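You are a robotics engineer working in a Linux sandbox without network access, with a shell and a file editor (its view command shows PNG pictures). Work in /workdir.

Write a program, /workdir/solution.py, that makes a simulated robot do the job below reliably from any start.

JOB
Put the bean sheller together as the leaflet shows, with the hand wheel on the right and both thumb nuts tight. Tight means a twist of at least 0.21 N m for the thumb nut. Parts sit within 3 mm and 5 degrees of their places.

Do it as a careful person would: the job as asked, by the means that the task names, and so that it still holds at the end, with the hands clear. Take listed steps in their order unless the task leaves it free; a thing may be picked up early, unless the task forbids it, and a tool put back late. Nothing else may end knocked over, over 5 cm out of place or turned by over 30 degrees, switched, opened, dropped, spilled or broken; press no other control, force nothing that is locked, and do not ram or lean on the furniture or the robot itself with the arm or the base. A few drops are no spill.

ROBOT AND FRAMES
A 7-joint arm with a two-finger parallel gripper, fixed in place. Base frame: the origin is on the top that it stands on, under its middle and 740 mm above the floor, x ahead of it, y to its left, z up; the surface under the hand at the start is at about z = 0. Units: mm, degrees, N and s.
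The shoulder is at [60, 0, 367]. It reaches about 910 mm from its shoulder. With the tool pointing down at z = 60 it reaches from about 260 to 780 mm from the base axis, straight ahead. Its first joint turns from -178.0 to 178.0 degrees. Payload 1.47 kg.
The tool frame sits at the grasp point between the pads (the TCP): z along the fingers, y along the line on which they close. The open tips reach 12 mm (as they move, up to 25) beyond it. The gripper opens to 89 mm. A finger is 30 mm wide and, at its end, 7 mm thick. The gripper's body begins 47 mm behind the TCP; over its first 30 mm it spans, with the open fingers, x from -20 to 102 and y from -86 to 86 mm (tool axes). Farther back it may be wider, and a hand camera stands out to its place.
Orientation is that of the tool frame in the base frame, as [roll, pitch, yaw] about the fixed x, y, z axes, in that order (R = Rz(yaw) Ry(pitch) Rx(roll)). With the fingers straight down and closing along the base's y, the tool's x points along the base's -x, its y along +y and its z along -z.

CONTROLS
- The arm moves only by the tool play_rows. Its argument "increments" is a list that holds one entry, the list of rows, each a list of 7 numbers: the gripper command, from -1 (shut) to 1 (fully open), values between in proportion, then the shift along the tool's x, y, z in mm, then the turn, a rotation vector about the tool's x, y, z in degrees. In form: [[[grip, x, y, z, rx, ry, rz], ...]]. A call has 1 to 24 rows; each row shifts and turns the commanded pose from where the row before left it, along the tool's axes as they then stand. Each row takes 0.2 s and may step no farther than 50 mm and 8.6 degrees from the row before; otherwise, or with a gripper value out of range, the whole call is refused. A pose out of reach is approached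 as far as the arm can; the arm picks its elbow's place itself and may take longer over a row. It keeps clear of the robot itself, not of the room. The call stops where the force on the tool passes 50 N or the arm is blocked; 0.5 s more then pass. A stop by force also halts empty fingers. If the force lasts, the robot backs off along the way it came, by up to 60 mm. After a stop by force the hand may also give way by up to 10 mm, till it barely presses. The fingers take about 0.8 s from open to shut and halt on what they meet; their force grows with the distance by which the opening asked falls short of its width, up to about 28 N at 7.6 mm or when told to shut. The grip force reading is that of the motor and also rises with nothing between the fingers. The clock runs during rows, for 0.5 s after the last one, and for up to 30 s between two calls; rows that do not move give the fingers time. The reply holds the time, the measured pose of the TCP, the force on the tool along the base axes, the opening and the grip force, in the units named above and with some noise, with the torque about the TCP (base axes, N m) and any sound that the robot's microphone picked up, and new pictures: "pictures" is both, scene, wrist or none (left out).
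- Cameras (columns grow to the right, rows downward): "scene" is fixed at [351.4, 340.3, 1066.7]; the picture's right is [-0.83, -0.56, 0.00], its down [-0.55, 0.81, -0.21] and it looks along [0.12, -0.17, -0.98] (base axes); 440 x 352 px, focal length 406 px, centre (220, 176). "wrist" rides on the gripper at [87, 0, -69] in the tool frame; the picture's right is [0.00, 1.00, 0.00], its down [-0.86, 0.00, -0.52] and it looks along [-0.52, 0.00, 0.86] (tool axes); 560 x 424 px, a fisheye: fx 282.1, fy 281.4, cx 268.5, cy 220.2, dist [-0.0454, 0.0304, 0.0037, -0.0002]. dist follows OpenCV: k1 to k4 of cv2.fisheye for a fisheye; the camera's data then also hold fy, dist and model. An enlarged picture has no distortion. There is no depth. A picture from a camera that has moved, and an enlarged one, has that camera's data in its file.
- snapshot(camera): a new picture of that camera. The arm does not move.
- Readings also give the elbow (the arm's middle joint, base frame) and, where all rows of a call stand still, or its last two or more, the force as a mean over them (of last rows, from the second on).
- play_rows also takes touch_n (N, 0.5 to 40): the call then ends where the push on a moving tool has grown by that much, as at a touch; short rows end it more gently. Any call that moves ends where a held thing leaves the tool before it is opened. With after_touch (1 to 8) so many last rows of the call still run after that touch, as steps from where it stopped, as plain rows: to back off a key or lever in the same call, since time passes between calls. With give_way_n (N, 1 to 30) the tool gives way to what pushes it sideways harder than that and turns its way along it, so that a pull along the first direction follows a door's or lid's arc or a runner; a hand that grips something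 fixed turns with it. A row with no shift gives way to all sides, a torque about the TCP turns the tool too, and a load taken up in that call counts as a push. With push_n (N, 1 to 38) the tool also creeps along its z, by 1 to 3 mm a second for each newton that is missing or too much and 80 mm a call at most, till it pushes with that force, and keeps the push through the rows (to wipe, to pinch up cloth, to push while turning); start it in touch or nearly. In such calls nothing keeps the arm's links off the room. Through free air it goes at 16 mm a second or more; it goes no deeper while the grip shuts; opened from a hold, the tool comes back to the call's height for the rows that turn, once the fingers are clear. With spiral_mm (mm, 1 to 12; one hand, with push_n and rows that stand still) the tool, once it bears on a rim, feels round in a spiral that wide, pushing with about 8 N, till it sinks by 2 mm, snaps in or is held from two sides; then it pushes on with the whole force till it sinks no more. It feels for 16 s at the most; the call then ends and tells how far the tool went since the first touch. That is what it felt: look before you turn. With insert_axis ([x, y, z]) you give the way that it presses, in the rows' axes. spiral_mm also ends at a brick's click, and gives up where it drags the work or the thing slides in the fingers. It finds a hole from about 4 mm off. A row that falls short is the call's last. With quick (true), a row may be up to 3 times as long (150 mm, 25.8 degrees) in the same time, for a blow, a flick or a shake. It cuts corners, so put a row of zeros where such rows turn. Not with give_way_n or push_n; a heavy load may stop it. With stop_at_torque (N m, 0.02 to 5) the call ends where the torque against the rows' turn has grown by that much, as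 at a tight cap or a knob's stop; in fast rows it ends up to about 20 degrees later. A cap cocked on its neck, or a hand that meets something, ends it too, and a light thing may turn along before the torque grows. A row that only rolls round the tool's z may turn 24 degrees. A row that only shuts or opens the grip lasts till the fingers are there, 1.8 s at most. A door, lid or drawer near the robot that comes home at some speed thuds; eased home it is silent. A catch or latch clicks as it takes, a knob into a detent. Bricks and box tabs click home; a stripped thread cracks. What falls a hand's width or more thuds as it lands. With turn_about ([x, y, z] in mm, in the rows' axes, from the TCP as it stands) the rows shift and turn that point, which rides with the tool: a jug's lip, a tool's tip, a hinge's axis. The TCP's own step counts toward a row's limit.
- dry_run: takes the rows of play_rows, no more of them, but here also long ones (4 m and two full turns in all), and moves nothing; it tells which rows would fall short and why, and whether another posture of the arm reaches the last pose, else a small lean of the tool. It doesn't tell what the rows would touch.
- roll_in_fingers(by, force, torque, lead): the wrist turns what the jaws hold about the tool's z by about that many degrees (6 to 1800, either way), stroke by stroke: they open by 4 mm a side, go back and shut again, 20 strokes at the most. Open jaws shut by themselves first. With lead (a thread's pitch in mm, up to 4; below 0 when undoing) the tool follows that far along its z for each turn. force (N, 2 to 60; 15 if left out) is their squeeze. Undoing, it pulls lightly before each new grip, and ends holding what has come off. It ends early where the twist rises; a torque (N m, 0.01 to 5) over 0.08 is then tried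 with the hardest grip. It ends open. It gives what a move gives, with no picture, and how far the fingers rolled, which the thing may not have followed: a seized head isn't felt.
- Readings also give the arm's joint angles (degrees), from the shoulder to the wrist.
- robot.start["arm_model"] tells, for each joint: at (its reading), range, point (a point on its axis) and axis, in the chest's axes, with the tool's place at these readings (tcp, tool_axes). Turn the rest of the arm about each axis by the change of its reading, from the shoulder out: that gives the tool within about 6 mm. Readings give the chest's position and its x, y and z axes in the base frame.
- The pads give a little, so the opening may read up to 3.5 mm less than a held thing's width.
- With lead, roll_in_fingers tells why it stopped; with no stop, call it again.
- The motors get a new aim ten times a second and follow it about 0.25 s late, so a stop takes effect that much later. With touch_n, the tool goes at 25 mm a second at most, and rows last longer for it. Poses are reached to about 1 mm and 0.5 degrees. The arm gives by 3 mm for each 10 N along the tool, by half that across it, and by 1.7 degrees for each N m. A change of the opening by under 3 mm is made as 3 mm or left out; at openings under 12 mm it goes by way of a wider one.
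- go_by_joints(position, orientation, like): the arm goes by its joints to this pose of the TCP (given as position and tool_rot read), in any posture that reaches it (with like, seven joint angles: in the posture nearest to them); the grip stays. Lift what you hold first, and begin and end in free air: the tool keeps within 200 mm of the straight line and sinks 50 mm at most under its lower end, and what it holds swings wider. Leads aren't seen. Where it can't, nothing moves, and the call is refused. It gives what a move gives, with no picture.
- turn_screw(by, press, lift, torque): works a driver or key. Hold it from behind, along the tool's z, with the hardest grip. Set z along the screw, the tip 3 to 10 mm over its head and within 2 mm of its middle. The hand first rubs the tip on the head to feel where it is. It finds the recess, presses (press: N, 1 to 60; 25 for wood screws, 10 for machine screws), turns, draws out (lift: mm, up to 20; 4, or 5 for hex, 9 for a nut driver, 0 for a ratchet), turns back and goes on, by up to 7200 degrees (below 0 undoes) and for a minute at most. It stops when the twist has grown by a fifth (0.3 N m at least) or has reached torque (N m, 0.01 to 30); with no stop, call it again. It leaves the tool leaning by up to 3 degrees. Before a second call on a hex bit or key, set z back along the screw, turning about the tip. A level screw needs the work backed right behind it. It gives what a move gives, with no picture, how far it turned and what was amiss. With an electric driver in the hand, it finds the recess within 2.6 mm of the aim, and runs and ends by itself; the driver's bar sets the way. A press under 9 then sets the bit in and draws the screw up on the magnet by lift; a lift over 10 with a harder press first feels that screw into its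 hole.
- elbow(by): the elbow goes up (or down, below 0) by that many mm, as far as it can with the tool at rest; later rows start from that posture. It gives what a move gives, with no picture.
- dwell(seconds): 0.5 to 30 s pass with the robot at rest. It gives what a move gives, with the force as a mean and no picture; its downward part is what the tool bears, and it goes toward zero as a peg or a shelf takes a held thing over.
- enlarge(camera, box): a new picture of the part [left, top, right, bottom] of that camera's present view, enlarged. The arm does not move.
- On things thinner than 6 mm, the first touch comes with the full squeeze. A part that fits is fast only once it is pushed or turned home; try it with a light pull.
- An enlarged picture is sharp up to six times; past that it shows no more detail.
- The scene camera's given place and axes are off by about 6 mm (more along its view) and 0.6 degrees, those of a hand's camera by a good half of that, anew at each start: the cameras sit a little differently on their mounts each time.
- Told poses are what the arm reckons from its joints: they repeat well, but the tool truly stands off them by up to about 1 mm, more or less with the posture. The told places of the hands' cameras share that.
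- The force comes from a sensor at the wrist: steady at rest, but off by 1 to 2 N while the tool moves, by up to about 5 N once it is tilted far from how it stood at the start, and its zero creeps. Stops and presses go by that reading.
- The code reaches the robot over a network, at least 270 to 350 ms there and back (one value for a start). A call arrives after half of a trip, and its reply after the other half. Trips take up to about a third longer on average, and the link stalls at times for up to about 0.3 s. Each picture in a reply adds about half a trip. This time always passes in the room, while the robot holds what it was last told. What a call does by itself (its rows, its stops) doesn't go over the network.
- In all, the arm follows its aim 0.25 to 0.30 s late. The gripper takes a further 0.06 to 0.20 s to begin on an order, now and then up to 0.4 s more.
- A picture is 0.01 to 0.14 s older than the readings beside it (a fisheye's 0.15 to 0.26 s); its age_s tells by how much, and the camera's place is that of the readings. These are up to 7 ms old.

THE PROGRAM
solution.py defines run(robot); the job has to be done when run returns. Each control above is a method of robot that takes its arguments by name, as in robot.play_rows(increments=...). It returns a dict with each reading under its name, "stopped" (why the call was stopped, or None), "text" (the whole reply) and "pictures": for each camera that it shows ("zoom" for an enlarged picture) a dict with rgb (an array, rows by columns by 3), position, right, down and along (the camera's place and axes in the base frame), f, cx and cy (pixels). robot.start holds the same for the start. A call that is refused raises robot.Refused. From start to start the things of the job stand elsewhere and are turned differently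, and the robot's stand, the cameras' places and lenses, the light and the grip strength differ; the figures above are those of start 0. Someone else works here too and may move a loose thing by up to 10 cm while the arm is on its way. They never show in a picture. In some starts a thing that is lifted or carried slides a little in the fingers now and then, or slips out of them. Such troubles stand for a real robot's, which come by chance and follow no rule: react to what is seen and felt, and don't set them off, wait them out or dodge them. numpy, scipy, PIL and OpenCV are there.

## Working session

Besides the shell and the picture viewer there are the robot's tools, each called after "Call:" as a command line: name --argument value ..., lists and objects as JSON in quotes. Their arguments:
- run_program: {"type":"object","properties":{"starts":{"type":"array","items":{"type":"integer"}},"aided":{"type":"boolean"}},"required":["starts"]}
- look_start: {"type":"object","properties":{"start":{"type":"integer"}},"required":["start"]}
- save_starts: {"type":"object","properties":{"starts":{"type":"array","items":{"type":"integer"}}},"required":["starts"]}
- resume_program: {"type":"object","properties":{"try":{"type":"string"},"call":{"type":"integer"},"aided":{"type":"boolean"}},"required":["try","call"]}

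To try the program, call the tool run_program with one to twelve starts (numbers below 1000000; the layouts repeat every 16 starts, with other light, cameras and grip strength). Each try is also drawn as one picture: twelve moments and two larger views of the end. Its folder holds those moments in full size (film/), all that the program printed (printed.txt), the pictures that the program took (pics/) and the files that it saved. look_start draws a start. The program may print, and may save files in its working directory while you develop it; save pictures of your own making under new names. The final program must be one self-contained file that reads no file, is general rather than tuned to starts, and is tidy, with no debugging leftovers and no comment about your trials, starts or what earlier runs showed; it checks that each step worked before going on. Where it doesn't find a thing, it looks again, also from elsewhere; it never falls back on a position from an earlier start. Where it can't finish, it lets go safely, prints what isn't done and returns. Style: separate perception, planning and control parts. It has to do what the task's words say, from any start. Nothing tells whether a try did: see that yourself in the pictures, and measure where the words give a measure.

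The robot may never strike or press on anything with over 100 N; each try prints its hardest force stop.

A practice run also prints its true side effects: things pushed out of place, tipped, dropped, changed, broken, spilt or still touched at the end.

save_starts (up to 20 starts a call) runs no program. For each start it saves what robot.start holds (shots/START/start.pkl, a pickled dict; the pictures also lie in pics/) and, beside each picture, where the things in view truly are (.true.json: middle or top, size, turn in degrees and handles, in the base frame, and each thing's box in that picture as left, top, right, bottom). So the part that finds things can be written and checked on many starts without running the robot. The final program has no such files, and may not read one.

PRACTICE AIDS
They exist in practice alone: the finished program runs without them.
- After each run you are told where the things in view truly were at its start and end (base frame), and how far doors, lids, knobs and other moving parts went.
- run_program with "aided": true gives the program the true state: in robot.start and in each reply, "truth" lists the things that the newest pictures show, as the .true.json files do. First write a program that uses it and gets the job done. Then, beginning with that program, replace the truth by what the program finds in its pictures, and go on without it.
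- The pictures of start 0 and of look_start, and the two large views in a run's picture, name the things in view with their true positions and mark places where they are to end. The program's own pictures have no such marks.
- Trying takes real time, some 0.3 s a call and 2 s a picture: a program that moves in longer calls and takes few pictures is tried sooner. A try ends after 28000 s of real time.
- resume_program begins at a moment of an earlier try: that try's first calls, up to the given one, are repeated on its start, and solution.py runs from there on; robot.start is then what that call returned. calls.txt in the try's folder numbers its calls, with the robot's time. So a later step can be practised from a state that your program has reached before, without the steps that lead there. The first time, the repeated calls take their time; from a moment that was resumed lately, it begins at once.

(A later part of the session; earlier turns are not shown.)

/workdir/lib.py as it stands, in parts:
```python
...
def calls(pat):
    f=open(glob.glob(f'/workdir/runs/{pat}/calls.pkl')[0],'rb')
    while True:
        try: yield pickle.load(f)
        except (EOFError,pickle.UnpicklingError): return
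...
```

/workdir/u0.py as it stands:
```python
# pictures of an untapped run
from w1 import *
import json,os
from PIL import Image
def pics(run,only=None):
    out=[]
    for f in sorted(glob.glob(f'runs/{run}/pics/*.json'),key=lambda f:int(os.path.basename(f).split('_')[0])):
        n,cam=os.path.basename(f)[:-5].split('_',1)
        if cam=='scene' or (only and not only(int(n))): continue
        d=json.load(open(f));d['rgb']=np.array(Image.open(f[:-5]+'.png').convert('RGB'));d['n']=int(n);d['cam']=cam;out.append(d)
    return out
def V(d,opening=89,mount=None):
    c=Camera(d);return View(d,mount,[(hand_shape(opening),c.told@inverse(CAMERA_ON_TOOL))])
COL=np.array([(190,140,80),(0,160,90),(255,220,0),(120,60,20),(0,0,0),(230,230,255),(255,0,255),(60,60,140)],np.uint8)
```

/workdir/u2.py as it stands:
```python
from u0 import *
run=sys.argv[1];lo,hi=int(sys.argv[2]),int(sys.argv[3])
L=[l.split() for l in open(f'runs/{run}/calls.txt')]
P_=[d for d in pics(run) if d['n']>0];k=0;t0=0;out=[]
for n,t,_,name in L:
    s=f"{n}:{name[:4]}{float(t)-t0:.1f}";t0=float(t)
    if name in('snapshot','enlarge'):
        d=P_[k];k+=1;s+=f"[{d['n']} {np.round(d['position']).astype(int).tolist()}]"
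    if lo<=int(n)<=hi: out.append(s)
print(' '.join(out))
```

View /workdir/v/pv.png

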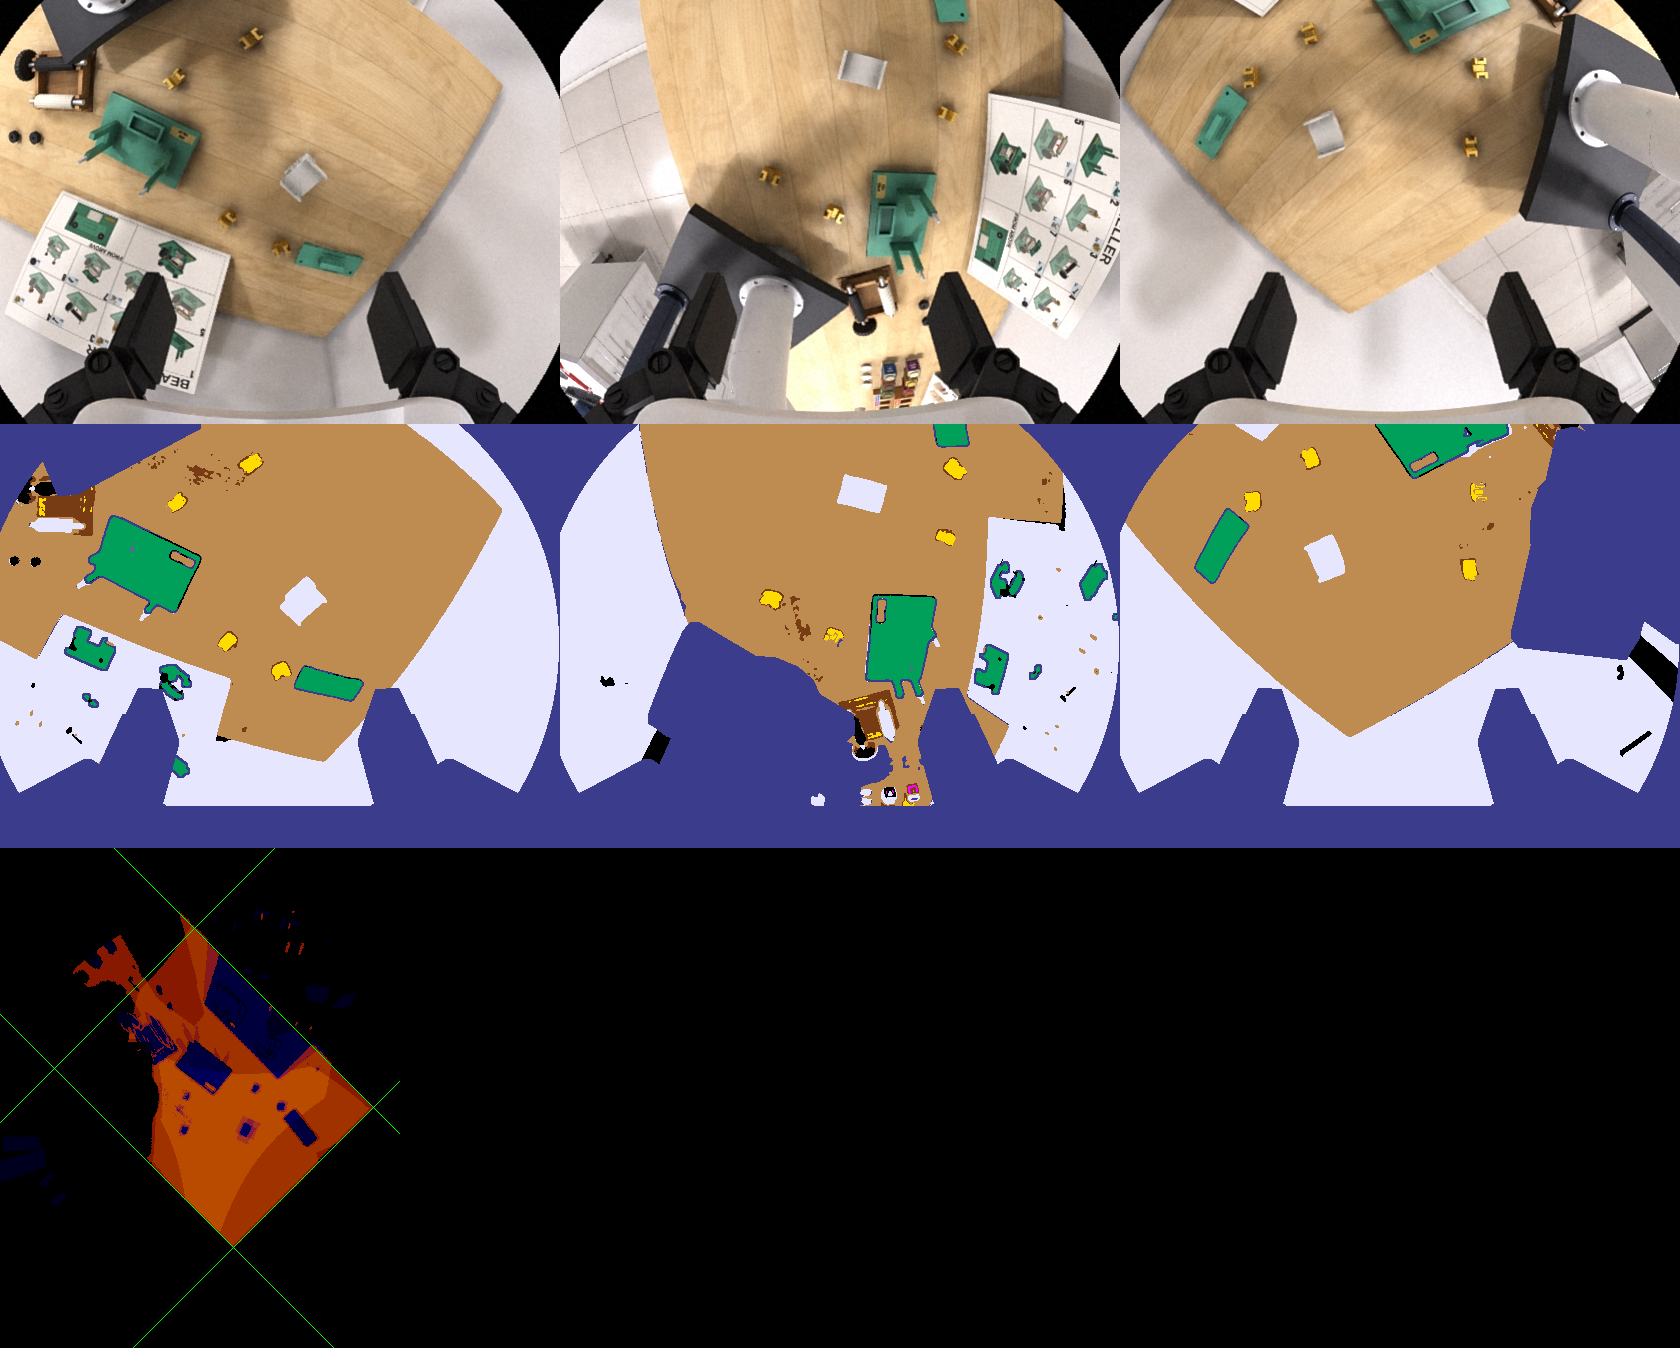

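```bash
cd /workdir && python3 u2.py 036_start219 60 966 | sed 's/:dwel[0-9.]*//g; s/play/p/g; s/go_b/G/g; s/enla[0-9.]*/E/g; s/snap[0-9.]*/S/g; s/, /,/g' | fold -w 4000
```

```text
60:G3.3 61 62:E[78 [215,-387,398]] 63:G4.4 64 65:E[82 [89,-295,398]] 66:G3.4 67:G2.2 68 69:E[87 [476,-8,399]] 70:G2.4 71 72:E[90 [605,-40,399]] 73:G3.4 74 75:E[94 [400,241,398]] 76:G3.6 77 78:E[98 [699,40,399]] 79:G2.7 80:G1.9 81 82:E[102 [206,-436,400]] 83:G2.6 84 85:E[106 [155,-507,398]] 86:G3.5 87:G2.8 88 89:E[111 [567,160,399]] 90:G5.5 91:p2.1 92 93:E[116 [548,-118,248]] 94:p1.7 95 96:E[119 [549,-119,182]] 97:p4.0 98:p1.5 99:p1.5 100:p1.9 101 102:E[126 [549,-119,248]] 103:p1.3 104:G2.4 105 106:E[131 [422,-156,247]] 107:E[132 [422,-156,247]] 108:p1.6 109:p2.1 110 111:E[136 [422,-157,217]] 112:p2.2 113 114:p1.1 115:p1.1 116:p1.1 117:p1.1 118:p1.0 119:p1.1 120 121 122 123:p1.4 124:p1.5 125:p1.5 126:p1.6 127:p1.4 128:p1.5 129:p1.6 130:p1.4 131:p1.6 132:p1.5 133:p1.5 134:p1.5 135:p1.5 136 137:E[166 [422,-156,199]] 138:p1.5 139:p1.3 140:p1.3 141:p1.3 142:p1.3 143:p1.2 144:p1.3 145:p1.3 146:p1.3 147:p1.3 148:p1.3 149:p1.3 150:p1.3 151:p1.7 152:p2.5 153:p1.5 154:p2.1 155:p1.9 156:p1.7 157:p1.9 158:p1.6 159 160:E[191 [422,-157,231]] 161:E[192 [422,-157,231]] 162:G3.6 163:G2.3 164:p1.3 165 166:E[198 [614,118,248]] 167:p1.7 168 169:E[201 [615,119,183]] 170:p4.0 171:p1.7 172:p1.7 173:p1.9 174:p1.1 175:G2.9 176 177:S[210 [706,38,469]] 178:G3.7 179 180:S[214 [580,-46,468]] 181:G5.9 182 183:S[217 [572,104,468]] 184:G3.5 185:G3.1 186 187:S[222 [120,385,469]] 188:G2.4 189 190:S[225 [271,328,469]] 191:G1.8 192 193:S[228 [386,213,469]] 194:G2.5 195 196:S[231 [445,62,468]] 197:G1.7 198 199:S[234 [436,-99,468]] 200:G2.6 201 202:S[238 [364,-244,468]] 203:G1.8 204 205:S[241 [238,-346,468]] 206:G2.5 207 208:S[244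 [83,-389,469]] 209:G1.7 210 211:S[247 [-77,-364,469]] 212:G5.3 213:G2.0 214 215:E[252 [435,-180,398]] 216:G4.9 217 218:E[255 [333,-115,283]] 219:E[256 [333,-115,283]] 220:G4.4 221 222:E[259 [646,91,398]] 223:G3.6 224 225:E[263 [529,-4,399]] 226:G6.0 227 228:E[266 [506,144,399]] 229:G9.4 230:p1.4 231 232:E[271 [550,161,248]] 233:p1.8 234 235:E[274 [550,160,184]] 236:p4.0 237:p1.4 238:p1.5 239:p2.0 240 241:E[280 [550,160,249]] 242:p1.3 243:G3.1 244 245:E[285 [327,-230,248]] 246:E[286 [327,-230,248]] 247:p1.4 248:p2.2 249 250:E[290 [328,-229,217]] 251:p1.3 252 253:p1.1 254:p1.1 255:p1.1 256:p1.1 257:p1.1 258:p1.1 259 260 261 262:p1.5 263:p1.5 264:p1.5 265:p1.4 266:p1.5 267:p1.5 268:p1.5 269:p1.5 270:p1.5 271:p1.5 272:p1.5 273:p1.5 274:p1.5 275 276:E[317 [328,-229,200]] 277:p1.5 278:p1.4 279:p1.3 280:p1.3 281:p1.3 282:p1.3 283:p1.2 284:p1.3 285:p1.4 286:p1.3 287:p1.3 288:p1.3 289:p1.2 290:p2.1 291:p2.5 292:p2.1 293:p1.9 294:p1.7 295:p1.5 296:p1.5 297 298:E[341 [327,-229,232]] 299:E[342 [327,-229,232]] 300:G4.5 301:p1.3 302 303:E[346 [197,-183,252]] 304:p1.8 305 306:E[349 [180,-171,192]] 307:p4.4 308:p2.1 309:p1.5 310:p2.8 311 312:E[356 [198,-184,252]] 313:p1.6 314:G2.0 315 316:E[360 [375,-82,256]] 317:E[361 [375,-82,256]] 318:p1.4 319:p4.0 320 321:E[365 [375,-82,179]] 322:p1.6 323 324:p1.2 325:p1.0 326:p1.1 327:p1.1 328:p2.9 329:p1.3 330:p1.6 331 332:E[377 [376,-83,230]] 333:E[378 [376,-83,230]] 334:G3.4 335:G1.7 336:p1.1 337 338:E[383 [214,209,248]] 339:p2.6 340 341:E[386 [216,210,183]] 342:p3.9 343:p1.9 344:p1.5 345:p1.9 346 347:E[392 [216,210,249]] 348:p1.4 349:G2.2 350:G2.1 351 352:E[398 [424,-156,246]] 353:E[399 [424,-156,246]] 354:p1.5 355:p2.1 356 357:E[403 [422,-156,217]] 358:p1.3 359 360:p1.3 361:p1.0 362:p1.1 363:p1.1 364:p1.1 365:p1.1 366:p1.1 367:p1.1 368:p1.1 369:p1.1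 370:p1.1 371 372 373 374:p1.5 375:p1.5 376:p1.5 377:p1.5 378:p1.5 379:p1.5 380:p1.5 381:p1.5 382:p1.5 383:p1.5 384:p1.5 385:p1.5 386:p1.5 387:p1.5 388:p1.4 389 390:E[437 [425,-158,198]] 391:p1.7 392:p1.3 393:p1.3 394:p1.2 395:p1.4 396:p1.3 397:p1.4 398:p2.0 399:p2.5 400:p2.5 401:p1.5 402:p2.1 403:p1.5 404:p1.4 405 406:E[454 [423,-157,232]] 407:E[455 [423,-157,232]] 408:G3.4 409:p1.1 410 411:E[459 [277,-131,236]] 412:p1.7 413 414:E[462 [276,-120,171]] 415:p4.7 416:p1.5 417:p1.5 418:p2.2 419 420:E[469 [277,-126,211]] 421:p1.7 422:G1.8 423 424:E[473 [335,-244,235]] 42
5:E[474 [335,-244,235]] 426:p1.7 427:p2.1 428 429:E[478 [336,-242,206]] 430:p1.4 431 432:p1.1 433:p1.1 434:p1.0 435:p1.1 436:p1.1 437:p1.1 438:p1.1 439 440 441 442:p1.6 443:p1.5 444:p1.5 445:p1.4 446:p1.5 447:p1.6 448:p1.5 449:p1.5 450:p1.4 451:p1.5 452:p1.4 453 454:E[504 [336,-242,187]] 455:p1.5 456:p1.4 457:p1.3 458:p1.2 459:p1.3 460:p1.3 461:p1.8 462:p1.4 463 464:E[514 [336,-242,218]] 465:E[515 [336,-242,218]] 466:G2.3 467:p1.5 468:p1.8 469:p1.1 470 471:p1.1 472:p1.1 473:p1.1 474:p1.1 475:p1.1 476:p1.5 477:p2.5 478:p2.5 479:p2.5 480:p2.6 481:p1.1 482:p1.2 483:p1.4 484:p1.3 485 486:E[537 [328,-231,232]] 487:E[538 [328,-231,232]] 488:G4.6 489:p1.2 490 491:E[542 [202,-164,238]] 492:p2.3 493 494:E[546 [202,-165,196]] 495:p4.0 496:p1.5 497:p1.3 498:p1.8 499 500:E[552 [201,-165,240]] 501:p1.6 502:G2.5 503 504:E[556 [389,-73,238]] 505:E[557 [389,-73,238]] 506:p1.6 507:p2.1 508 509:E[561 [389,-72,207]] 510:p1.3 511 512:p1.1 513:p1.2 514:p1.2 515:p1.3 516:p2.8 517:p1.8 518:p1.2 519 520:E[572 [389,-72,230]] 521:E[573 [389,-72,230]] 522:G2.8 523:G1.7 524:p1.6 525 526:E[579 [618,187,252]] 527:p1.9 528 529:E[582 [597,178,187]] 530:p4.4 531:p2.3 532:p1.3 533:p1.9 534 535:E[588 [620,188,252]] 536:p1.9 537:G2.5 538:G1.6 539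 540:E[593 [364,-178,254]] 541:E[594 [364,-178,254]] 542:p1.6 543:p5.0 544 545:E[598 [363,-179,149]] 546:p1.7 547 548:p1.1 549:p1.1 550:p1.1 551:p1.1 552:p1.9 553:p2.2 554:p1.3 555:p1.5 556 557:E[611 [364,-182,192]] 558:E[612 [364,-182,192]] 559:G3.1 560:G1.9 561:p2.5 562 563:E[617 [749,184,250]] 564:p1.7 565 566:E[620 [749,185,186]] 567:p4.1 568:p1.5 569:p1.3 570:p2.0 571 572:E[626 [749,185,251]] 573:p1.3 574:G2.9 575:G1.9 576 577:E[631 [390,-73,250]] 578:E[632 [390,-73,250]] 579:p2.3 580:p1.1 581 582:E[637 [389,-72,245]] 583:p1.4 584 585:p1.1 586:p1.1 587:p1.1 588:p1.1 589:p1.1 590:p1.0 591:p1.1 592:p1.1 593:p1.1 594:p1.1 595:p1.3 596:p1.1 597 598:E[653 [389,-73,245]] 599:p1.3 600 601:p1.1 602:p1.1 603:p1.1 604:p1.1 605:p1.1 606:p3.0 607:p1.4 608:p1.2 609 610:E[665 [388,-72,233]] 611:E[666 [388,-72,233]] 612:G2.6 613:G1.6 614:G2.5 615:p2.3 616 617:E[673 [171,-504,245]] 618:p1.7 619 620:E[676 [170,-504,180]] 621:p4.0 622:p2.0 623:p1.3 624:p1.9 625 626:E[682 [170,-504,245]] 627:p1.5 628:G2.6 629:G2.1 630 631:E[687 [448,-50,243]] 632:E[688 [448,-50,243]] 633:p2.3 634:p1.1 635 636:E[692 [449,-51,238]] 637:p1.4 638 639:p1.1 640:p1.1 641:p1.0 642:p1.1 643:p1.5 644:p1.1 645 646:E[702 [450,-51,238]] 647:p1.3 648 649:p1.1 650:p1.1 651:p1.1 652:p1.1 653:p1.1 654:p1.4 655:p1.1 656 657:E[714 [449,-51,238]] 658:p1.4 659 660:p1.1 661:p1.1 662:p1.1 663:p1.0 664:p1.1 665:p1.5 666:p1.1 667 668:E[725 [446,-53,239]] 669:p1.5 670 671:p1.1 672:p1.1 673:p1.1 674:p1.1 675:p1.1 676:p1.4 677:p1.0 678 679:E[736 [449,-52,239]] 680:p1.4 681 682:p1.1 683:p1.1 684:p1.1 685:p1.1 686:p1.6 687:p1.1 688 689:E[746 [449,-52,239]] 690:p1.3 691 692:p1.1 693:p1.1 694:p1.1 695:p1.1 696:p1.1 697:p1.5 698:p1.0 699 700:E[757 [447,-51,239]] 701:p1.3 702 703:p1.1 704:p1.1 705:p1.1 706:p1.2 707:p1.5 708:p1.0 709 710:E[768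 [447,-53,240]] 711:p1.3 712 713:p1.1 714:p1.1 715:p1.1 716:p1.0 717:p1.1 718:p1.4 719:p1.1 720:p1.1 721:G3.8 722:p1.5 723:p3.6 724:p1.8 725:p1.3 726:p1.9 727:G2.0 728 729:S[787 [464,-129,468]] 730:G3.6 731 732:S[790 [317,-161,469]] 733:G6.0 734 735:S[793 [363,-18,468]] 736:G3.4 737:G3.1 738 739:S[798 [-79,-365,468]] 740:G2.5 741 742:S[801 [81,-390,469]] 743:G1.8 744 745:S[804 [237,-347,469]] 746:G1.8 747 748:S[807 [363,-245,469]] 749:G2.5 750 751:S[810 [436,-100,468]] 752:G1.7 753 754:S[813 [446,61,468]] 755:G1.7 756 757:S[816 [387,212,468]] 758:G1.8 759 760:S[819 [272,326,468]] 761:G2.5 762 763:S[822 [120,385,469]] 764:G5.5 765:G1.8 766:G2.7 767 768:E[827 [440,-171,399]] 769:G7.1 770:p1.3 771 772:E[831 [443,-85,244]] 773:p1.7 774 775:E[835 [444,-85,179]] 776:p4.0 777:p1.4 778:p1.3 779:p1.9 780 781:E[841 [445,-86,245]] 782:p1.2 783:G4.5 784 785:E[845 [468,-92,242]] 786:E[846 [468,-92,242]] 787:p1.6 788:p1.1 789 790:E[850 [467,-91,236]] 791:p1.3 7
92 793:p1.1 794:p1.1 795:p1.1 796:p1.1 797:p1.0 798:p1.1 799:p1.1 800:p1.1 801:p1.1 802:p1.6 803:p1.3 804:p1.1 805 806:E[866 [467,-91,230]] 807:E[867 [467,-91,230]] 808:G3.5 809:p1.1 810:p1.7 811 812:p1.5 813:p4.1 814:p1.9 815:p3.5 816 817:p1.5 818:p3.7 819:p1.9 820:p3.4 821 822:p1.5 823:p4.5 824:p1.5 825:p3.5 826 827:p1.5 828:p3.7 829:p1.3 830:p3.5 831 832:p1.3 833:p3.7 834:p1.4 835:p3.5 836 837:p1.5 838:p4.1 839:p1.2 840:p3.5 841 842:p1.5 843:p4.5 844:p1.9 845:p3.5 846 847:p1.9 848:p4.1 849:p2.3 850:p3.5 851 852:p1.4 853:p2.0 854:p1.9 855:p1.9 856 857:p1.5 858:p1.1 859:p1.1 860:p1.1 861:p1.2 862:p1.1 863 864:E[926 [360,-19,231]] 865:E[927 [360,-19,231]] 866:G1.9 867:G1.7 868:G2.5 869:p2.1 870 871:E[933 [233,-294,245]] 872:p1.7 873 874:E[936 [228,-291,179]] 875:p4.0 876:p2.1 877:p1.3 878:p1.8 879 880:E[942 [231,-294,245]] 881:p1.3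 882:G5.6 883 884:E[947 [216,-231,243]] 885:E[948 [216,-231,243]] 886:p1.5 887:p1.1 888 889:E[952 [216,-230,236]] 890:p1.3 891 892:p1.1 893:p1.1 894:p1.1 895:p1.1 896:p1.7 897:p1.9 898:p1.1 899 900:E[963 [216,-230,230]] 901:E[964 [216,-230,230]] 902:G6.1 903:G1.2 904:p1.1 905:p1.7 906 907:p1.5 908:p4.1 909:p1.3 910:p3.5 911 912:p1.5 913:p4.1 914:p1.3 915:p3.5 916 917:p1.3 918:p3.7 919:p1.3 920:p3.4 921 922:p1.4 923:p4.9 924:p1.5 925:p3.5 926 927:p1.5 928:p4.1 929:p1.4 930:p3.5 931 932:p1.5 933:p4.5 934:p1.9 935:p3.4 936 937:p1.4 938:p3.7 939:p1.9 940:p3.5 941 942:p1.3 943:p4.1 944:p1.2 945:p3.5 946 947:p1.9 948:p2.0 949:p1.9 950:p1.9 951 952:p1.5 953:p1.1 954:p1.1 955:p1.1 956:p1.1 957:p1.1 958:p1.0 959:p1.1 960:p1.5 961:p1.1 962 963:E[1028 [312,-95,231]] 964:E[1029 [312,-95,231]] 965:p1.4 966:p1.7
```

```bash
cd /workdir && cat > solution.py <<'EOF'
def run(robot):
    print(robot.start["text"][:700])
EOF
```

```text
(no output)
```

Call:
resume_program --try "036_start219" --call 480

```text
start 219: the program ran to its end; ended at 728 s after 0 calls; force stops 1, the hardest at 120 N; side effects: none; picture: runs/038_start219/film.png
truly, at the start (base frame, mm): sheller frame middle [316.0, -117.0, 63.0], turned -142.0 degrees; roller bearing middle [620.0, 33.0, 14.0], turned -177.0 degrees; roller bearing middle [246.0, -9.0, 14.0], turned 15.0 degrees; roller bearing middle [238.0, 127.0, 14.0], turned -165.0 degrees; roller bearing middle [518.0, -37.0, 14.0], turned -159.0 degrees; drive roller middle [90.0, -204.0, 36.0], turned -124.0 degrees; pressure roller middle [154.0, -237.0, 36.0], turned -124.0 degrees; feed chute middle [474.0, 123.0, 37.0], turned 115.0 degrees; finger guard middle [698.0, 117.0, 18.0], turned -129.0 degrees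; thumb nut middle [176.0, -360.0, 9.0], turned 177.0 degrees; thumb nut middle [135.0, -426.0, 9.0], turned -176.0 degrees
truly, at the end (base frame, mm): sheller frame middle [316.0, -117.0, 63.0], turned -142.0 degrees; roller bearing middle [275.0, -162.0, 58.0], turned 38.0 degrees; roller bearing middle [275.0, -162.0, 86.0], turned 38.0 degrees; roller bearing middle [369.0, -88.0, 86.0], turned 38.0 degrees; roller bearing middle [369.0, -88.0, 58.0], turned -142.0 degrees; drive roller middle [315.0, -131.0, 63.0], turned -142.0 degrees; pressure roller middle [154.0, -237.0, 36.0], turned -124.0 degrees; feed chute middle [474.0, 123.0, 37.0], turned 115.0 degrees; finger guard middle [698.0, 117.0, 18.0], turned -129.0 degrees; thumb nut middle [176.0, -360.0, 9.0], turned 177.0 degrees; thumb nut middle [135.0, -426.0, 9.0], turned -176.0 degrees; roller rest middle [124.0, -217.0, 20.0], turned -124.0 degrees; sheller leaflet middle [530.0, -292.0, 133.0], turned -135.0 degrees
clock: 728.3
position: [274.4, -162.4, 125.0]
tool_rot: [179.9, -0.3, -52.0]
force: [-0.5, 0.8, 1.1]
moment: [-0.12, 0.08, 0.0]
grip_width: 12.9
grip_force: 0.1
joint angles: [-36.4, -10.4, -0.8, 169.8, -1.0, 20.4, 15.7]
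elbow: [59.1, -0.0, 665.2]
joints allow a turn about the tool's z of: [170.0, -240.0]
chest position: [0.0, 0.1, 367.0]
chest axes: [[1.0, 0.0, 0.0], [0.0, 1.0, 0.0], [0.0, 0.0, 1.0]]
stops so far: 1, the hardest at 120 N
stopped in row 5: the force on the tool passed its limit at 120 N (the readings are from after the stop); the commanded pose is now the measured one
```

```bash
cd /workdir; cp final_036.py solution.py; cat lg.sh; for r in runs/03[245]_*; do grep -H -B3 -A2 "STOP.*force" $r/log.txt | cut -c1-230; done | head -120
```

```text
#!/bin/bash
# lg.sh RUN START [from-regex] [max lines]
grep -vE "SWING|TROUBLE in (bring|find|survey|take_stock|align)|  measure |push_down|calibrate" runs/$1_start$2/log.txt | awk '!/_best/ || /TILT|BAD/' | sed 's/stopped in row [0-9]*: //; s/; the commanded pose is now the measured one//; s/\. / /g; s/  */ /g; s/\[ /[/g; s/leaflets .* frame/frame/; s/ walls.*//; s/'"'"'//g' | awk -v p="${3:-.}" '$0~p{f=1} f' | cut -c1-${5:-220} | head -${4:-60}
runs/032_start182/log.txt-#214 p40   align [ 0.2  0.  -0.2 -0.  -0.  -0.1] [ 0.3 -0.8  0.3 -0.  -0.  -0.1] [0.83, 0.85]
runs/032_start182/log.txt-#223 p40   sink_to [ 0.1 -0.4 -0.6] 9
runs/032_start182/log.txt-#241 p41   measure_load [-1.3 -0.  -0.8  0.1 -2.4  0.1] [0.79]
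runs/032_start182/log.txt:#256 p41    STOP play_rows stopped in row 3: the force on the tool passed its limit at 50 N (the readings are from after the stop); the c [-1.0, 0.8, 2.3] [279.3, -72.5, 82.9] 18.9
runs/032_start182/log.txt-#256 p41   push_down 4.3 [-1.  1.  4.] 18.9
runs/032_start182/log.txt-#257 p41   slide_in True aside 0.0 4.8:9 4.8:11 5.1:17/1 5.8:19/2 6.7:22/1 7.3:25/-0 8.0:26/1 9.2:27/1 10.6:27/1 12.6:28/-1
runs/032_start184/log.txt-#144 p41   align [ 0.4 -0.1  0.3 -0.   0.   0.1] [-0.3  0.4  0.3 -0.   0.  -0. ] [0.82, 0.72]
runs/032_start184/log.txt-#158 p41   sink_to [-0.  -0.5 -1. ] 14
runs/032_start184/log.txt-#176 p42   measure_load [-0.7  0.2 -0.6 -0.2 -1.1  0.1] [0.82]
runs/032_start184/log.txt:#192 p42    STOP play_rows stopped in row 6: the force on the tool passed its limit at 50 N (the readings are from after the stop); the c [0.5, -0.5, 0.7] [226.8, 233.2, 81.6] 18.8
runs/032_start184/log.txt-#192 p42   push_down 0.6 [ 0. -0.  2.] 18.8
runs/032_start184/log.txt-#193 p42   slide_in True aside 0.0 4.9:7 5.0:13 5.1:15/0 5.5:17/1 6.2:20/2 6.6:22/-0 7.5:24/2 8.6:26/1 10.5:26/-1 11.3:27/2
--
runs/032_start184/log.txt-#222 p50   align [-0.3 -0.1  0.2 -0.  -0.   0. ] [-0.2  0.1  0.3  0.  -0.   0.1] [0.85, 0.64]
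runs/032_start184/log.txt-#230 p50   sink_to [ 0.  -0.5 -0.2] 8
runs/032_start184/log.txt-#246 p51   measure_load [ 0.4  0.  -0.5 -0.2  0.   0.1] [0.82]
runs/032_start184/log.txt:#262 p51    STOP play_rows stopped in row 4: the force on the tool passed its limit at 50 N (the readings are from after the stop); the c [0.4, -0.4, 0.5] [346.2, 221.0, 85.8] 18.8
runs/032_start184/log.txt-#262 p51   push_down 2.6 [ 0. -0.  2.] 18.8
runs/032_start184/log.txt-#263 p51   slide_in True aside 0.0 5.6:6 5.8:8 6.3:11 7.3:12 8.3:14 9.3:14/3 11.6:14/6
runs/032_start186/log.txt-#434 p75   measure frame [-0.1  0.2  0.2  0.1 -0.   0. ] [0.65, 0.65]
runs/032_start186/log.txt-#435 p76   inspect [ 0.3  0.2  5.1  0.9  0.7 -0.1] 0.78 [(91.0, 0)]
runs/032_start186/log.txt-#445 p76   sink_to [ 0.3 -0.4 -0.2] 7
runs/032_start186/log.txt:#451 p76    STOP play_rows stopped in row 8: the force on the tool passed its limit at 67 N (the readings are from after the stop); the c [-0.2, 0.2, 0.3] [440.0, 175.0, 125.7] 13.2
runs/032_start186/log.txt-#451 p76   push_down 3.2 [1. 0. 0.] 13.2
runs/032_start186/log.txt-#455 p76   press_home
runs/032_start188/log.txt-#192 p41   align [ 0.5 -0.4  0.   0.   0.1  0.2] [-0.4  0.6  0.1  0.  -0.   0.1] [0.83, 0.83]
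runs/032_start188/log.txt-#200 p41   sink_to [-0.3 -0.1  0.5] 8
runs/032_start188/log.txt-#217 p42   measure_load [ 0.4  0.5 -0.2 -0.2  0.1 -0.2] [0.83]
runs/032_start188/log.txt:#233 p42    STOP play_rows stopped in row 5: the force on the tool passed its limit at 50 N (the readings are from after the stop); the c [0.8, 0.1, -5.8] [287.2, 55.5, 81.5] 18.7
runs/032_start188/log.txt-#233 p42   push_down -0.7 [ 1.  0. -5.] 18.7
runs/032_start188/log.txt-#234 p42   slide_in True aside 0.0 4.5:8 5.0:12 6.1:15/-5 6.5:17/-4 7.4:19/-1 8.8:20/-1 10.2:20/-1 11.5:20/-1
runs/032_start189/log.txt-#202 p44   align [-0.1 -0.1 -0.1 -0.1  0.1  0.1] [ 0.   0.2  0.3  0.  -0.   0.1] [0.84, 0.69]
runs/032_start189/log.txt-#216 p44   sink_to [-0.3  0.1 -0.3] 14
runs/032_start189/log.txt-#231 p45   measure_load [ 0.1  0.2 -0.2 -0.1 -0.   0.1] [0.84]
runs/032_start189/log.txt:#246 p45    STOP play_rows stopped in row 8: the force on the tool passed its limit at 68 N (the readings are from after the stop); the c [0.7, -0.2, -0.7] [270.7, 139.6, 81.5] 18.9
runs/032_start189/log.txt-#246 p45   push_down 1.2 [ 1. -0.  1.] 18.9
runs/032_start189/log.txt-#247 p45   slide_in True aside 0.0 4.7:8 5.1:9 6.0:11 6.7:13 8.9:14/2 9.9:14 11.3:14
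--
runs/032_start189/log.txt-#434 p73   measure frame [-0.3 -0.  -0.  -0.1 -0.1 -0.1] [0.76]
runs/032_start189/log.txt-#435 p74   inspect [-0.2  0.7  4.5  0.2  0.1  0.2] 0.87 [(90.0, 0)]
runs/032_start189/log.txt-#445 p74   sink_to [-0.3  0.   0.2] 7
runs/032_start189/log.txt:#449 p74    STOP play_rows stopped in row 8: the force on the tool passed its limit at 51 N (the readings are from after the stop); the c [-1.1, -0.6, 2.6] [273.4, 142.3, 125.9] 13.6
runs/032_start189/log.txt-#449 p74   push_down 3.1 [-0. -0.  3.] 13.6
runs/032_start189/log.txt-#453 p74   press_home
runs/034_start200/log.txt-#458 p81   measure frame [ 0.  -0.3  0.3  0.  -0.1  0.1] [0.67, 0.66]
runs/034_start200/log.txt-#459 p82   inspect [ 0.3  1.3  6.1  0.8  0.2 -0.3] 0.78 [(91.0, 1)]
runs/034_start200/log.txt-#469 p82   sink_to [-0.5  0.8 -0.3] 7
runs/034_start200/log.txt:#475 p82    STOP play_rows stopped in row 6: the force on the tool passed its limit at 50 N (the readings are from after the stop); the c [0.9, -0.2, 1.0] [347.0, 222.5, 126.0] 13.2
runs/034_start200/log.txt-#475 p82   push_down 3.0 [-0.  0.  0.] 13.2
runs/034_start200/log.txt-#479 p82   press_home
runs/034_start204/log.txt-#407 p69   measure frame [ 0.   0.6 -0.1 -0.  -0.1 -0.1] [0.77]
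runs/034_start204/log.txt-#408 p70   inspect [-0.1 -0.7  6.9 -2.8 -0.8  0. ] 0.84 [(92.0, 3)]
runs/034_start204/log.txt-#418 p70   sink_to [-0.1  0.2  0.3] 7
runs/034_start204/log.txt:#426 p70    STOP play_rows stopped in row 3: the force on the tool passed its limit at 50 N (the readings are from after the stop); the c [-0.1, 0.2, 0.3] [284.3, 55.9, 125.5] 17.5
runs/034_start204/log.txt-#426 p70   push_down 1.4 [ 0.  0. -1.] 17.5
runs/034_start204/log.txt-#430 p70   press_home
runs/035_start210/log.txt-#421 p71   measure frame [-0.1 -0.3  0.1 -0.1 -0.   0.1] [0.74]
runs/035_start210/log.txt-#422 p72   inspect [ 0.   1.1 13.7  0.4  0.6  0. ] 0.81 [(99.0, 1)]
runs/035_start210/log.txt-#433 p72   sink_to [-0.1  0.1 -1.5] 8
runs/035_start210/log.txt:#440 p72    STOP play_rows stopped in row 6: the force on the tool passed its limit at 64 N (the readings are from after the stop); the c [0.1, 0.6, 0.5] [279.4, 51.6, 125.6] 13.6
runs/035_start210/log.txt-#440 p72   push_down 2.0 [-0.  1.  0.] 13.6
runs/035_start210/log.txt-#444 p72   press_home
runs/035_start213/log.txt-#226 p42   sink_to [ 0.3 -0.4 -1. ] 12
runs/035_start213/log.txt-#244 p43   measure_load [-0.2  0.2 -0.  -0.5  0.1 -0.2] [0.85]
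runs/035_start213/log.txt-#258 p43   push_down -1.2 [-1.  1. 25.] 18.7
runs/035_start213/log.txt:#259 p43    STOP play_rows stopped in row 5: the force on the tool passed its limit at 50 N (the readings are from after the stop); the c [-1.9, 1.1, 0.8] [328.8, 51.2, 82.0] 18.7
runs/035_start213/log.txt-#259 p43   push_down 1.6 [-2.  1.  2.] 18.7
runs/035_start213/log.txt-#260 p43   slide_in True aside -0.2 4.6:7 4.6:13 5.0:15/-3 5.4:18/-4 6.2:21/-3 6.9:23/-4 7.5:26/-4 8.4:28/-4 10.3:28/-3 11.5:28/-4
runs/035_start215/log.txt-#440 p74   measure frame [ 0.  -0.4 -0.1 -0.  -0.   0.1] [0.67, 0.66]
runs/035_start215/log.txt-#441 p75   inspect [ 0.2  0.1  4.3 -0.1  0.9  0. ] 0.84 [(90.0, 1)]
runs/035_start215/log.txt-#451 p75   sink_to [-0.3  0.1 -0.8] 7
runs/035_start215/log.txt:#457 p75    STOP play_rows stopped in row 7: the force on the tool passed its limit at 50 N (the readings are from after the stop); the c [-0.6, 0.2, 1.2] [509.1, 158.7, 125.1] 13.2
runs/035_start215/log.txt-#457 p75   push_down 2.8 [-1.  0.  1.] 13.2
runs/035_start215/log.txt-#461 p75   press_home
```

```bash
cd /workdir && cat > u3.py <<'EOF'
from lib import *
import os
for d in sorted(glob.glob('runs/03[245]_*')):
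    run=os.path.basename(d);rows=[];n=-1;out=[];z0=None
    for name,k,r,tag in calls(run):
        if r is None: continue
        n+=1
        if tag=='push_down' and name=='play_rows' and r['grip_width']<18.2:
            R=np.array(k['increments'][0]);out.append(f"{R[:,3].sum():.1f}>{r['position'][2]:.1f}:{r['force'][2]:.0f}({np.hypot(*r['force'][:2]):.0f})w{r['grip_width']:.0f}"+(' STOP'+r['stopped'].split('at ')[1][:5] if r['stopped'] and 'force' in r['stopped'] else ''))
        elif out and tag!='push_down':
            print(run,n,f'from {z0}',' '.join(out));out=[]
        if not out and 'position' in r: z0=(r['position'][2],r['force'][2])
EOF
python3 u3.py
```

```text
032_start182 464 from (129.3, 0.1) 4.0>129.1:12(3)w14 4.0>125.6:13(3)w14 3.3>125.1:22(6)w14 2.8>124.7:30(7)w10 2.4>124.7:35(7)w11 2.4>124.6:41(8)w11 1.5>124.6:46(9)w11
032_start183 528 from (129.9, 0.3) 4.0>129.3:10(7)w11 4.0>129.3:16(8)w11 4.0>128.1:21(10)w11 4.0>126.5:22(8)w11 4.0>126.4:31(13)w11 4.0>126.2:38(13)w12 2.3>126.2:40(12)w12 1.5>126.1:43(12)w12
032_start184 455 from (133.2, 1.0) 4.0>132.4:22(14)w5 4.0>131.7:14(2)w14 4.0>131.2:22(4)w14 4.0>128.2:24(4)w14 4.0>125.1:27(5)w14 2.1>125.3:32(6)w10 2.3>125.3:35(7)w10 2.3>125.2:42(7)w11 1.5>124.9:43(7)w11
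032_start185 536 from (130.7, 1.7) 4.0>130.0:12(13)w11 4.0>130.0:22(11)w10 4.0>128.2:27(11)w10 4.0>125.9:31(10)w11 3.9>125.8:41(11)w12 1.5>125.7:43(11)w12
032_start186 452 from (130.4, 0.2) 4.0>130.2:10(5)w14 4.0>130.3:17(4)w14 4.0>130.0:24(7)w14 4.0>127.7:28(9)w14 4.0>125.7:0(0)w13 STOP67 N 
032_start187 500 from (130.4, 1.1) 4.0>130.1:12(4)w14 4.0>130.2:21(9)w11 4.0>127.2:26(8)w11 4.0>125.9:31(8)w11 4.0>125.8:43(10)w11 1.5>125.8:46(8)w11
032_start188 425 from (129.8, 0.7) 4.0>129.5:13(5)w14 4.0>129.4:22(7)w14 4.0>126.3:25(7)w14 4.0>125.1:34(9)w11 2.8>125.1:40(8)w11 1.5>125.1:42(7)w11
032_start189 450 from (129.3, -0.7) 4.0>128.6:9(5)w14 4.0>127.3:14(3)w14 4.0>125.9:3(1)w14 STOP51 N 
034_start200 476 from (130.2, 1.4) 4.0>129.8:11(4)w14 4.0>129.1:17(4)w14 4.0>127.2:21(5)w14 4.0>125.5:26(6)w11 3.5>126.0:1(1)w13 STOP50 N 
034_start201 460 from (129.0, 0.4) 4.0>128.7:12(4)w14 4.0>125.6:13(4)w14 3.7>124.9:22(6)w10 3.0>124.9:31(9)w10 3.0>124.8:37(9)w10 2.3>124.8:42(10)w10
034_start202 621 from (128.4, 1.0) 4.0>128.2:11(4)w14 4.0>128.1:19(7)w14 4.0>125.4:18(2)w15 2.1>125.8:2(1)w13 3.7>125.7:12(2)w13 3.6>125.8:18(4)w14 3.7>125.8:26(5)w14 3.7>125.8:34(8)w14 3.4>125.7:40(8)w14 1.7>125.7:44(9)w14
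034_start203 561 from (130.9, 0.3) 4.0>130.6:13(4)w14 4.0>129.8:20(5)w14 4.0>128.5:30(9)w14 4.0>126.2:32(8)w14 4.0>124.9:38(8)w14 2.1>124.8:43(7)w14
034_start204 427 from (132.2, 1.4) 4.0>131.7:13(4)w14 4.0>131.0:22(8)w14 4.0>128.6:26(8)w10 4.0>126.2:30(6)w14 3.1>125.0:36(9)w14 1.9>125.0:41(8)w14 1.5>125.5:0(0)w18 STOP50 N 
034_start207 457 from (136.9, 0.4) 4.0>136.7:11(4)w14 4.0>135.7:18(6)w14 4.0>135.2:25(10)w14 4.0>131.8:24(7)w10 4.0>128.0:25(5)w10 4.0>125.3:26(4)w10 3.2>125.0:34(7)w10 2.9>125.0:40(8)w10 1.5>124.9:44(6)w10
034_start209 469 from (129.7, 0.3) 4.0>129.5:11(5)w14 4.0>128.0:15(6)w14 4.0>125.1:17(6)w14 3.6>125.0:26(9)w14 2.1>124.7:36(9)w11 2.5>124.7:43(10)w11
035_start205 424 from (128.2, 0.3) 4.0>128.0:12(5)w14 4.0>125.9:15(5)w14 4.0>124.6:24(8)w14 3.1>124.8:33(9)w11 2.8>124.5:10(3)w13 3.0>124.5:19(6)w14 3.0>124.5:28(8)w14 3.0>124.4:35(10)w14 2.8>124.3:40(9)w14
035_start208 495 from (130.7, 0.4) 4.0>130.5:9(4)w13 4.0>130.3:15(6)w14 4.0>126.8:15(5)w13 4.0>125.5:20(8)w14 3.2>125.2:24(6)w14 2.9>126.0:20(2)w18
035_start210 441 from (138.0, 1.3) 4.0>137.8:13(5)w14 4.0>136.0:17(5)w14 4.0>132.3:16(3)w14 4.0>127.8:16(3)w14 4.0>125.3:22(5)w14 2.7>125.6:0(1)w14 STOP64 N 
035_start211 473 from (131.1, 0.7) 4.0>130.9:12(5)w14 4.0>130.8:23(9)w14 4.0>128.3:24(7)w14 4.0>125.6:26(7)w14 3.7>124.9:38(10)w13 2.2>125.0:44(12)w13
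035_start212 937 from (147.9, -1.3) 4.0>147.4:6(2)w14 4.0>146.5:13(4)w14 4.0>143.1:16(6)w17 4.0>142.2:20(7)w18 4.0>142.6:32(13)w14 3.7>136.3:24(6)w18 4.0>133.8:31(9)w17 4.0>129.3:24(4)w18 4.0>124.7:23(3)w18 2.7>124.0:27(3)w18 2.0>124.0:32(5)w18 2.0>123.9:36(6)w18 1.9>123.9:38(5)w18
035_start213 508 from (129.3, 1.0) 4.0>128.5:8(5)w12 4.0>127.1:21(10)w17 4.0>127.6:12(13)w14 4.0>127.1:11(11)w16 4.0>127.7:25(13)w12 4.0>126.1:28(13)w12
035_start215 372 from (127.4, -0.2) 4.0>126.2:8(3)w14 4.0>126.8:9(6)w11 4.0>126.8:15(7)w11 4.0>126.7:23(8)w11 4.0>126.0:30(10)w12
035_start215 458 from (129.1, 0.4) 4.0>128.8:10(6)w12 4.0>128.7:15(4)w14 4.0>126.2:18(4)w14 4.0>124.7:21(3)w14 3.4>125.1:1(1)w13 STOP50 N 
```

```bash
cd /workdir && cat > u4.py <<'EOF'
from lib import *
import os
for d in sorted(glob.glob('runs/03[5]_*'))[:6]:
    run=os.path.basename(d);rows=[];n=-1;out=[];z0=None
    for name,k,r,tag in calls(run):
        if r is None: continue
        n+=1
        if tag in('push_down',) and name=='play_rows' and r['grip_width']>=18.2:
            R=np.array(k['increments'][0]);out.append(f"{R[:,3].sum():.1f}>{r['position'][2]:.1f}:{r['force'][2]:.0f}"+(' STOP'+r['stopped'].split('at ')[1][:5] if r['stopped'] and 'force' in r['stopped'] else ''))
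        elif out and tag!='push_down':
            print(run,n,f'from {z0}',' '.join(out));out=[]
        if not out and 'position' in r: z0=(r['position'][2],r['force'][2])
EOF
python3 u4.py; grep -h "inspect" runs/03[245]_*/log.txt | awk '{print}' | grep -E "\((8[6-9]|9[0-9]|10[0-9])\.0" | grep -v "(91.0, 0)" | cut -c1-100 | head -5
```

```text
035_start205 165 from (132.5, 0.0) 4.0>132.5:11 4.0>131.8:18 4.0>127.3:17 4.0>123.8:17 4.0>120.7:17 4.0>116.5:17 4.0>113.4:17 4.0>108.9:17 4.0>104.2:17 4.0>101.6:17 4.0>97.4:17 4.0>92.9:17 4.0>88.9:17 4.0>86.1:20 3.7>85.7:30
035_start205 236 from (134.6, 0.0) 4.0>134.6:12 4.0>132.6:18 4.0>129.5:18 4.0>125.2:18 4.0>121.9:17 4.0>118.3:18 4.0>113.5:18 4.0>109.7:18 4.0>106.5:18 4.0>102.2:17 4.0>97.6:17 4.0>94.0:17 3.8>90.4:17 4.0>89.3:28 1.5>89.0:30
035_start205 338 from (134.2, 0.2) 3.9>134.2:8 4.0>131.6:12 4.0>126.5:12 4.0>123.6:12 4.0>119.5:12 4.0>115.9:12 4.0>115.8:23 1.6>115.8:27
035_start205 396 from (134.3, -0.3) 3.9>134.2:12 4.0>131.5:15 4.0>127.7:14 4.0>123.4:14 2.5>121.7:15
035_start205 424 from (124.8, 33.4) 3.3>124.3:-0 1.5>120.0:33
035_start208 164 from (131.0, 0.1) 4.0>131.0:10 4.0>131.0:15 4.0>127.7:18 4.0>123.7:17 4.0>120.1:16 4.0>116.4:16 4.0>112.4:16 4.0>108.5:16 4.0>105.2:16 4.0>101.0:16 4.0>96.6:16 4.0>92.9:16 4.0>88.3:16 1.9>86.4:16 4.0>85.3:23 2.4>85.2:27 1.5>84.9:28 1.5>82.1:26 1.6>82.0:27 1.5>82.0:31
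035_start208 301 from (130.8, 0.5) 4.0>130.8:7 4.0>130.8:14 4.0>130.8:20 4.0>130.7:27 4.0>125.6:26 4.0>122.6:25 4.0>118.9:25 4.0>114.9:24 4.0>110.9:25 4.0>107.2:25 4.0>103.8:24 4.0>99.7:24 4.0>95.6:24 4.0>91.8:24 4.0>87.0:24 3.0>84.2:24 4.0>82.9:29 3.0>82.6:34 1.6>82.4:37
035_start208 410 from (131.1, 0.5) 4.0>131.1:8 4.0>131.0:16 4.0>131.0:23 4.0>130.9:31 3.9>126.9:31 3.9>122.8:30 4.0>119.5:29 4.0>115.6:29 3.1>112.9:28 4.0>110.9:33 3.0>110.2:38 1.5>110.0:40 1.5>110.0:42
035_start208 470 from (135.1, 0.4) 3.9>135.0:6 3.9>134.9:14 3.8>131.9:16 3.8>128.8:15 3.9>124.3:15 2.4>122.0:14
035_start208 495 from (126.0, 20.0) 3.7>121.4:27
035_start210 153 from (130.2, 0.3) 4.0>130.0:11 4.0>127.4:12 4.0>123.0:11 4.0>119.5:11 4.0>115.8:12 4.0>111.1:11 4.0>107.8:11 4.0>103.1:11 4.0>99.7:11 4.0>95.2:11 4.0>91.9:11 4.0>87.2:12 4.0>85.2:19 2.3>85.2:24
035_start210 223 from (130.6, -0.2) 4.0>130.5:13 4.1>128.2:18 4.1>124.8:19 4.1>121.1:18 4.0>116.9:18 4.0>113.1:17 4.0>108.8:18 4.0>105.0:18 4.0>100.8:17 3.9>97.5:18 3.9>93.4:18 3.9>88.5:18 2.5>86.8:18 3.9>84.9:28 1.6>84.5:30
035_start210 322 from (132.3, 0.7) 4.0>132.3:12 4.0>132.3:21 4.0>129.7:24 4.0>125.5:24 4.0>121.9:23 4.0>117.5:23 1.7>116.7:22 4.0>114.1:28 2.9>111.7:29 2.5>109.4:29
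035_start210 417 from (128.4, 0.8) 4.0>128.4:11 4.0>126.2:18 3.2>123.2:17
035_start211 154 from (129.9, -2.9) 4.0>129.8:9 4.0>129.8:20 4.0>129.0:30 4.0>124.9:29 4.0>121.1:28 4.0>117.7:29 4.0>113.6:29 4.0>109.6:28 4.0>105.8:27 4.0>101.8:27 4.0>97.4:27 4.0>93.5:27 4.0>89.7:27 4.0>85.5:27 4.0>82.4:31 3.3>81.6:37 1.5>81.5:43
035_start211 276 from (131.0, 0.4) 4.0>131.0:8 4.0>130.5:18 4.0>126.1:18 4.0>122.6:18 4.0>118.7:17 4.0>115.0:18 4.0>111.1:17 4.0>107.3:17 4.0>102.5:18 4.0>99.4:17 4.0>95.0:18 4.0>91.5:17 4.0>87.3:18 4.0>85.1:22 3.3>82.7:27 1.7>82.7:30
035_start211 386 from (135.3, 0.6) 4.0>135.3:13 4.0>135.3:24 4.0>133.3:25 4.0>128.9:24 4.0>124.5:24 4.0>121.4:24 3.3>119.0:25 4.0>116.0:28 3.5>113.0:29 2.4>110.1:30
035_start211 450 from (132.3, 0.3) 3.9>132.3:12 4.0>132.3:22 4.1>130.5:25 4.1>126.2:24 4.1>122.0:25
035_start212 314 from (134.2, 0.8) 4.0>134.2:9 4.0>134.2:16 4.0>132.6:18 4.0>128.2:17 4.0>124.8:17 4.0>120.6:16 4.0>116.8:16 4.0>113.1:16 4.0>109.2:16 4.0>105.1:16 4.0>100.9:16 4.0>97.6:16 4.0>94.2:16 3.9>89.5:16 4.0>89.4:25 2.0>89.4:29
035_start212 409 from (130.3, -0.3) 4.0>130.3:8 4.0>127.9:13 4.0>123.7:12 4.0>120.2:12 4.0>116.8:12 4.0>112.1:12 4.0>108.4:12 4.0>104.1:12 4.0>100.4:12 4.0>96.4:12 4.0>92.1:12 4.0>88.2:12 2.4>86.9:12 4.0>84.6:18 2.6>84.6:23 1.5>84.6:28
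035_start212 802 from (130.8, 0.0) 4.0>130.8:7 4.0>130.8:14 4.0>130.8:20 4.0>130.5:27 4.0>126.8:27 4.0>122.7:26 4.0>118.9:25 4.0>115.9:25 1.5>114.4:25 4.0>110.4:26 3.5>110.3:32 2.5>110.3:36 1.5>110.1:39
035_start212 905 from (139.9, -0.3) 3.7>139.8:10 3.9>139.5:17 4.0>136.8:20 4.0>132.4:20 3.9>132.4:28 4.0>125.9:22 3.1>125.7:28 2.9>119.2:20
035_start212 937 from (123.9, 37.5) 1.9>123.6:41 1.5>123.6:46
035_start213 155 from (128.7, 0.7) 3.8>128.7:16 4.0>128.5:28 4.1>125.0:30 4.0>120.6:26 3.9>116.4:24 3.9>111.8:24 3.9>108.1:24 3.9>103.6:23 3.8>99.4:22 3.8>94.8:22 3.8>91.2:21 3.7>87.2:21 3.8>83.2:21 3.8>78.6:21 3.2>75.5:21
035_start213 260 from (127.4, -3.2) 4.0>127.4:10 4.0>127.3:21 4.0>125.7:26 4.0>122.0:25 4.0>117.4:25 4.0>114.5:25 4.0>110.0:25 4.0>105.6:24 4.0>101.7:24 4.0>97.4:24 4.0>92.3:24 4.0>88.4:24 4.0>84.7:24 1.8>82.7:24 3.3>82.0:1 STOP50 N 
035_start213 419 from (131.2, 1.2) 3.8>130.9:14 3.9>127.4:14 3.9>123.9:14 3.9>119.5:15 3.9>115.5:14 3.9>113.2:22 2.3>112.8:29
035_start213 484 from (136.1, 0.9) 4.0>136.1:13 4.0>135.2:21 4.0>131.3:20 4.0>127.9:20 4.0>124.0:20 2.5>121.6:20
035_start213 508 from (126.1, 28.4) 3.6>123.3:28
#366 p60   inspect [-0.1 -0.1 -0.1  0.5 -0.1  0.1] 0.84 [(86.0, 0)]
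#445 p72   inspect [ 0.5 -0.8  4.6 -0.7 -0.6 -0.3] 0.79 [(90.0, 0)]
#470 p74   inspect [ 0.2 -0.6  0.5 -0.  -0.9 -0.2] 0.81 [(86.0, 0)]
#504 p82   inspect [-0.2 -0.2  1.2 -0.3  0.5  0.1] 0.72 [(91.0, 9)]
#448 p82   inspect [ 0.2  0.1 -0.4 -0.4 -0.1  0.2] 0.85 [(86.0, 0)]
```

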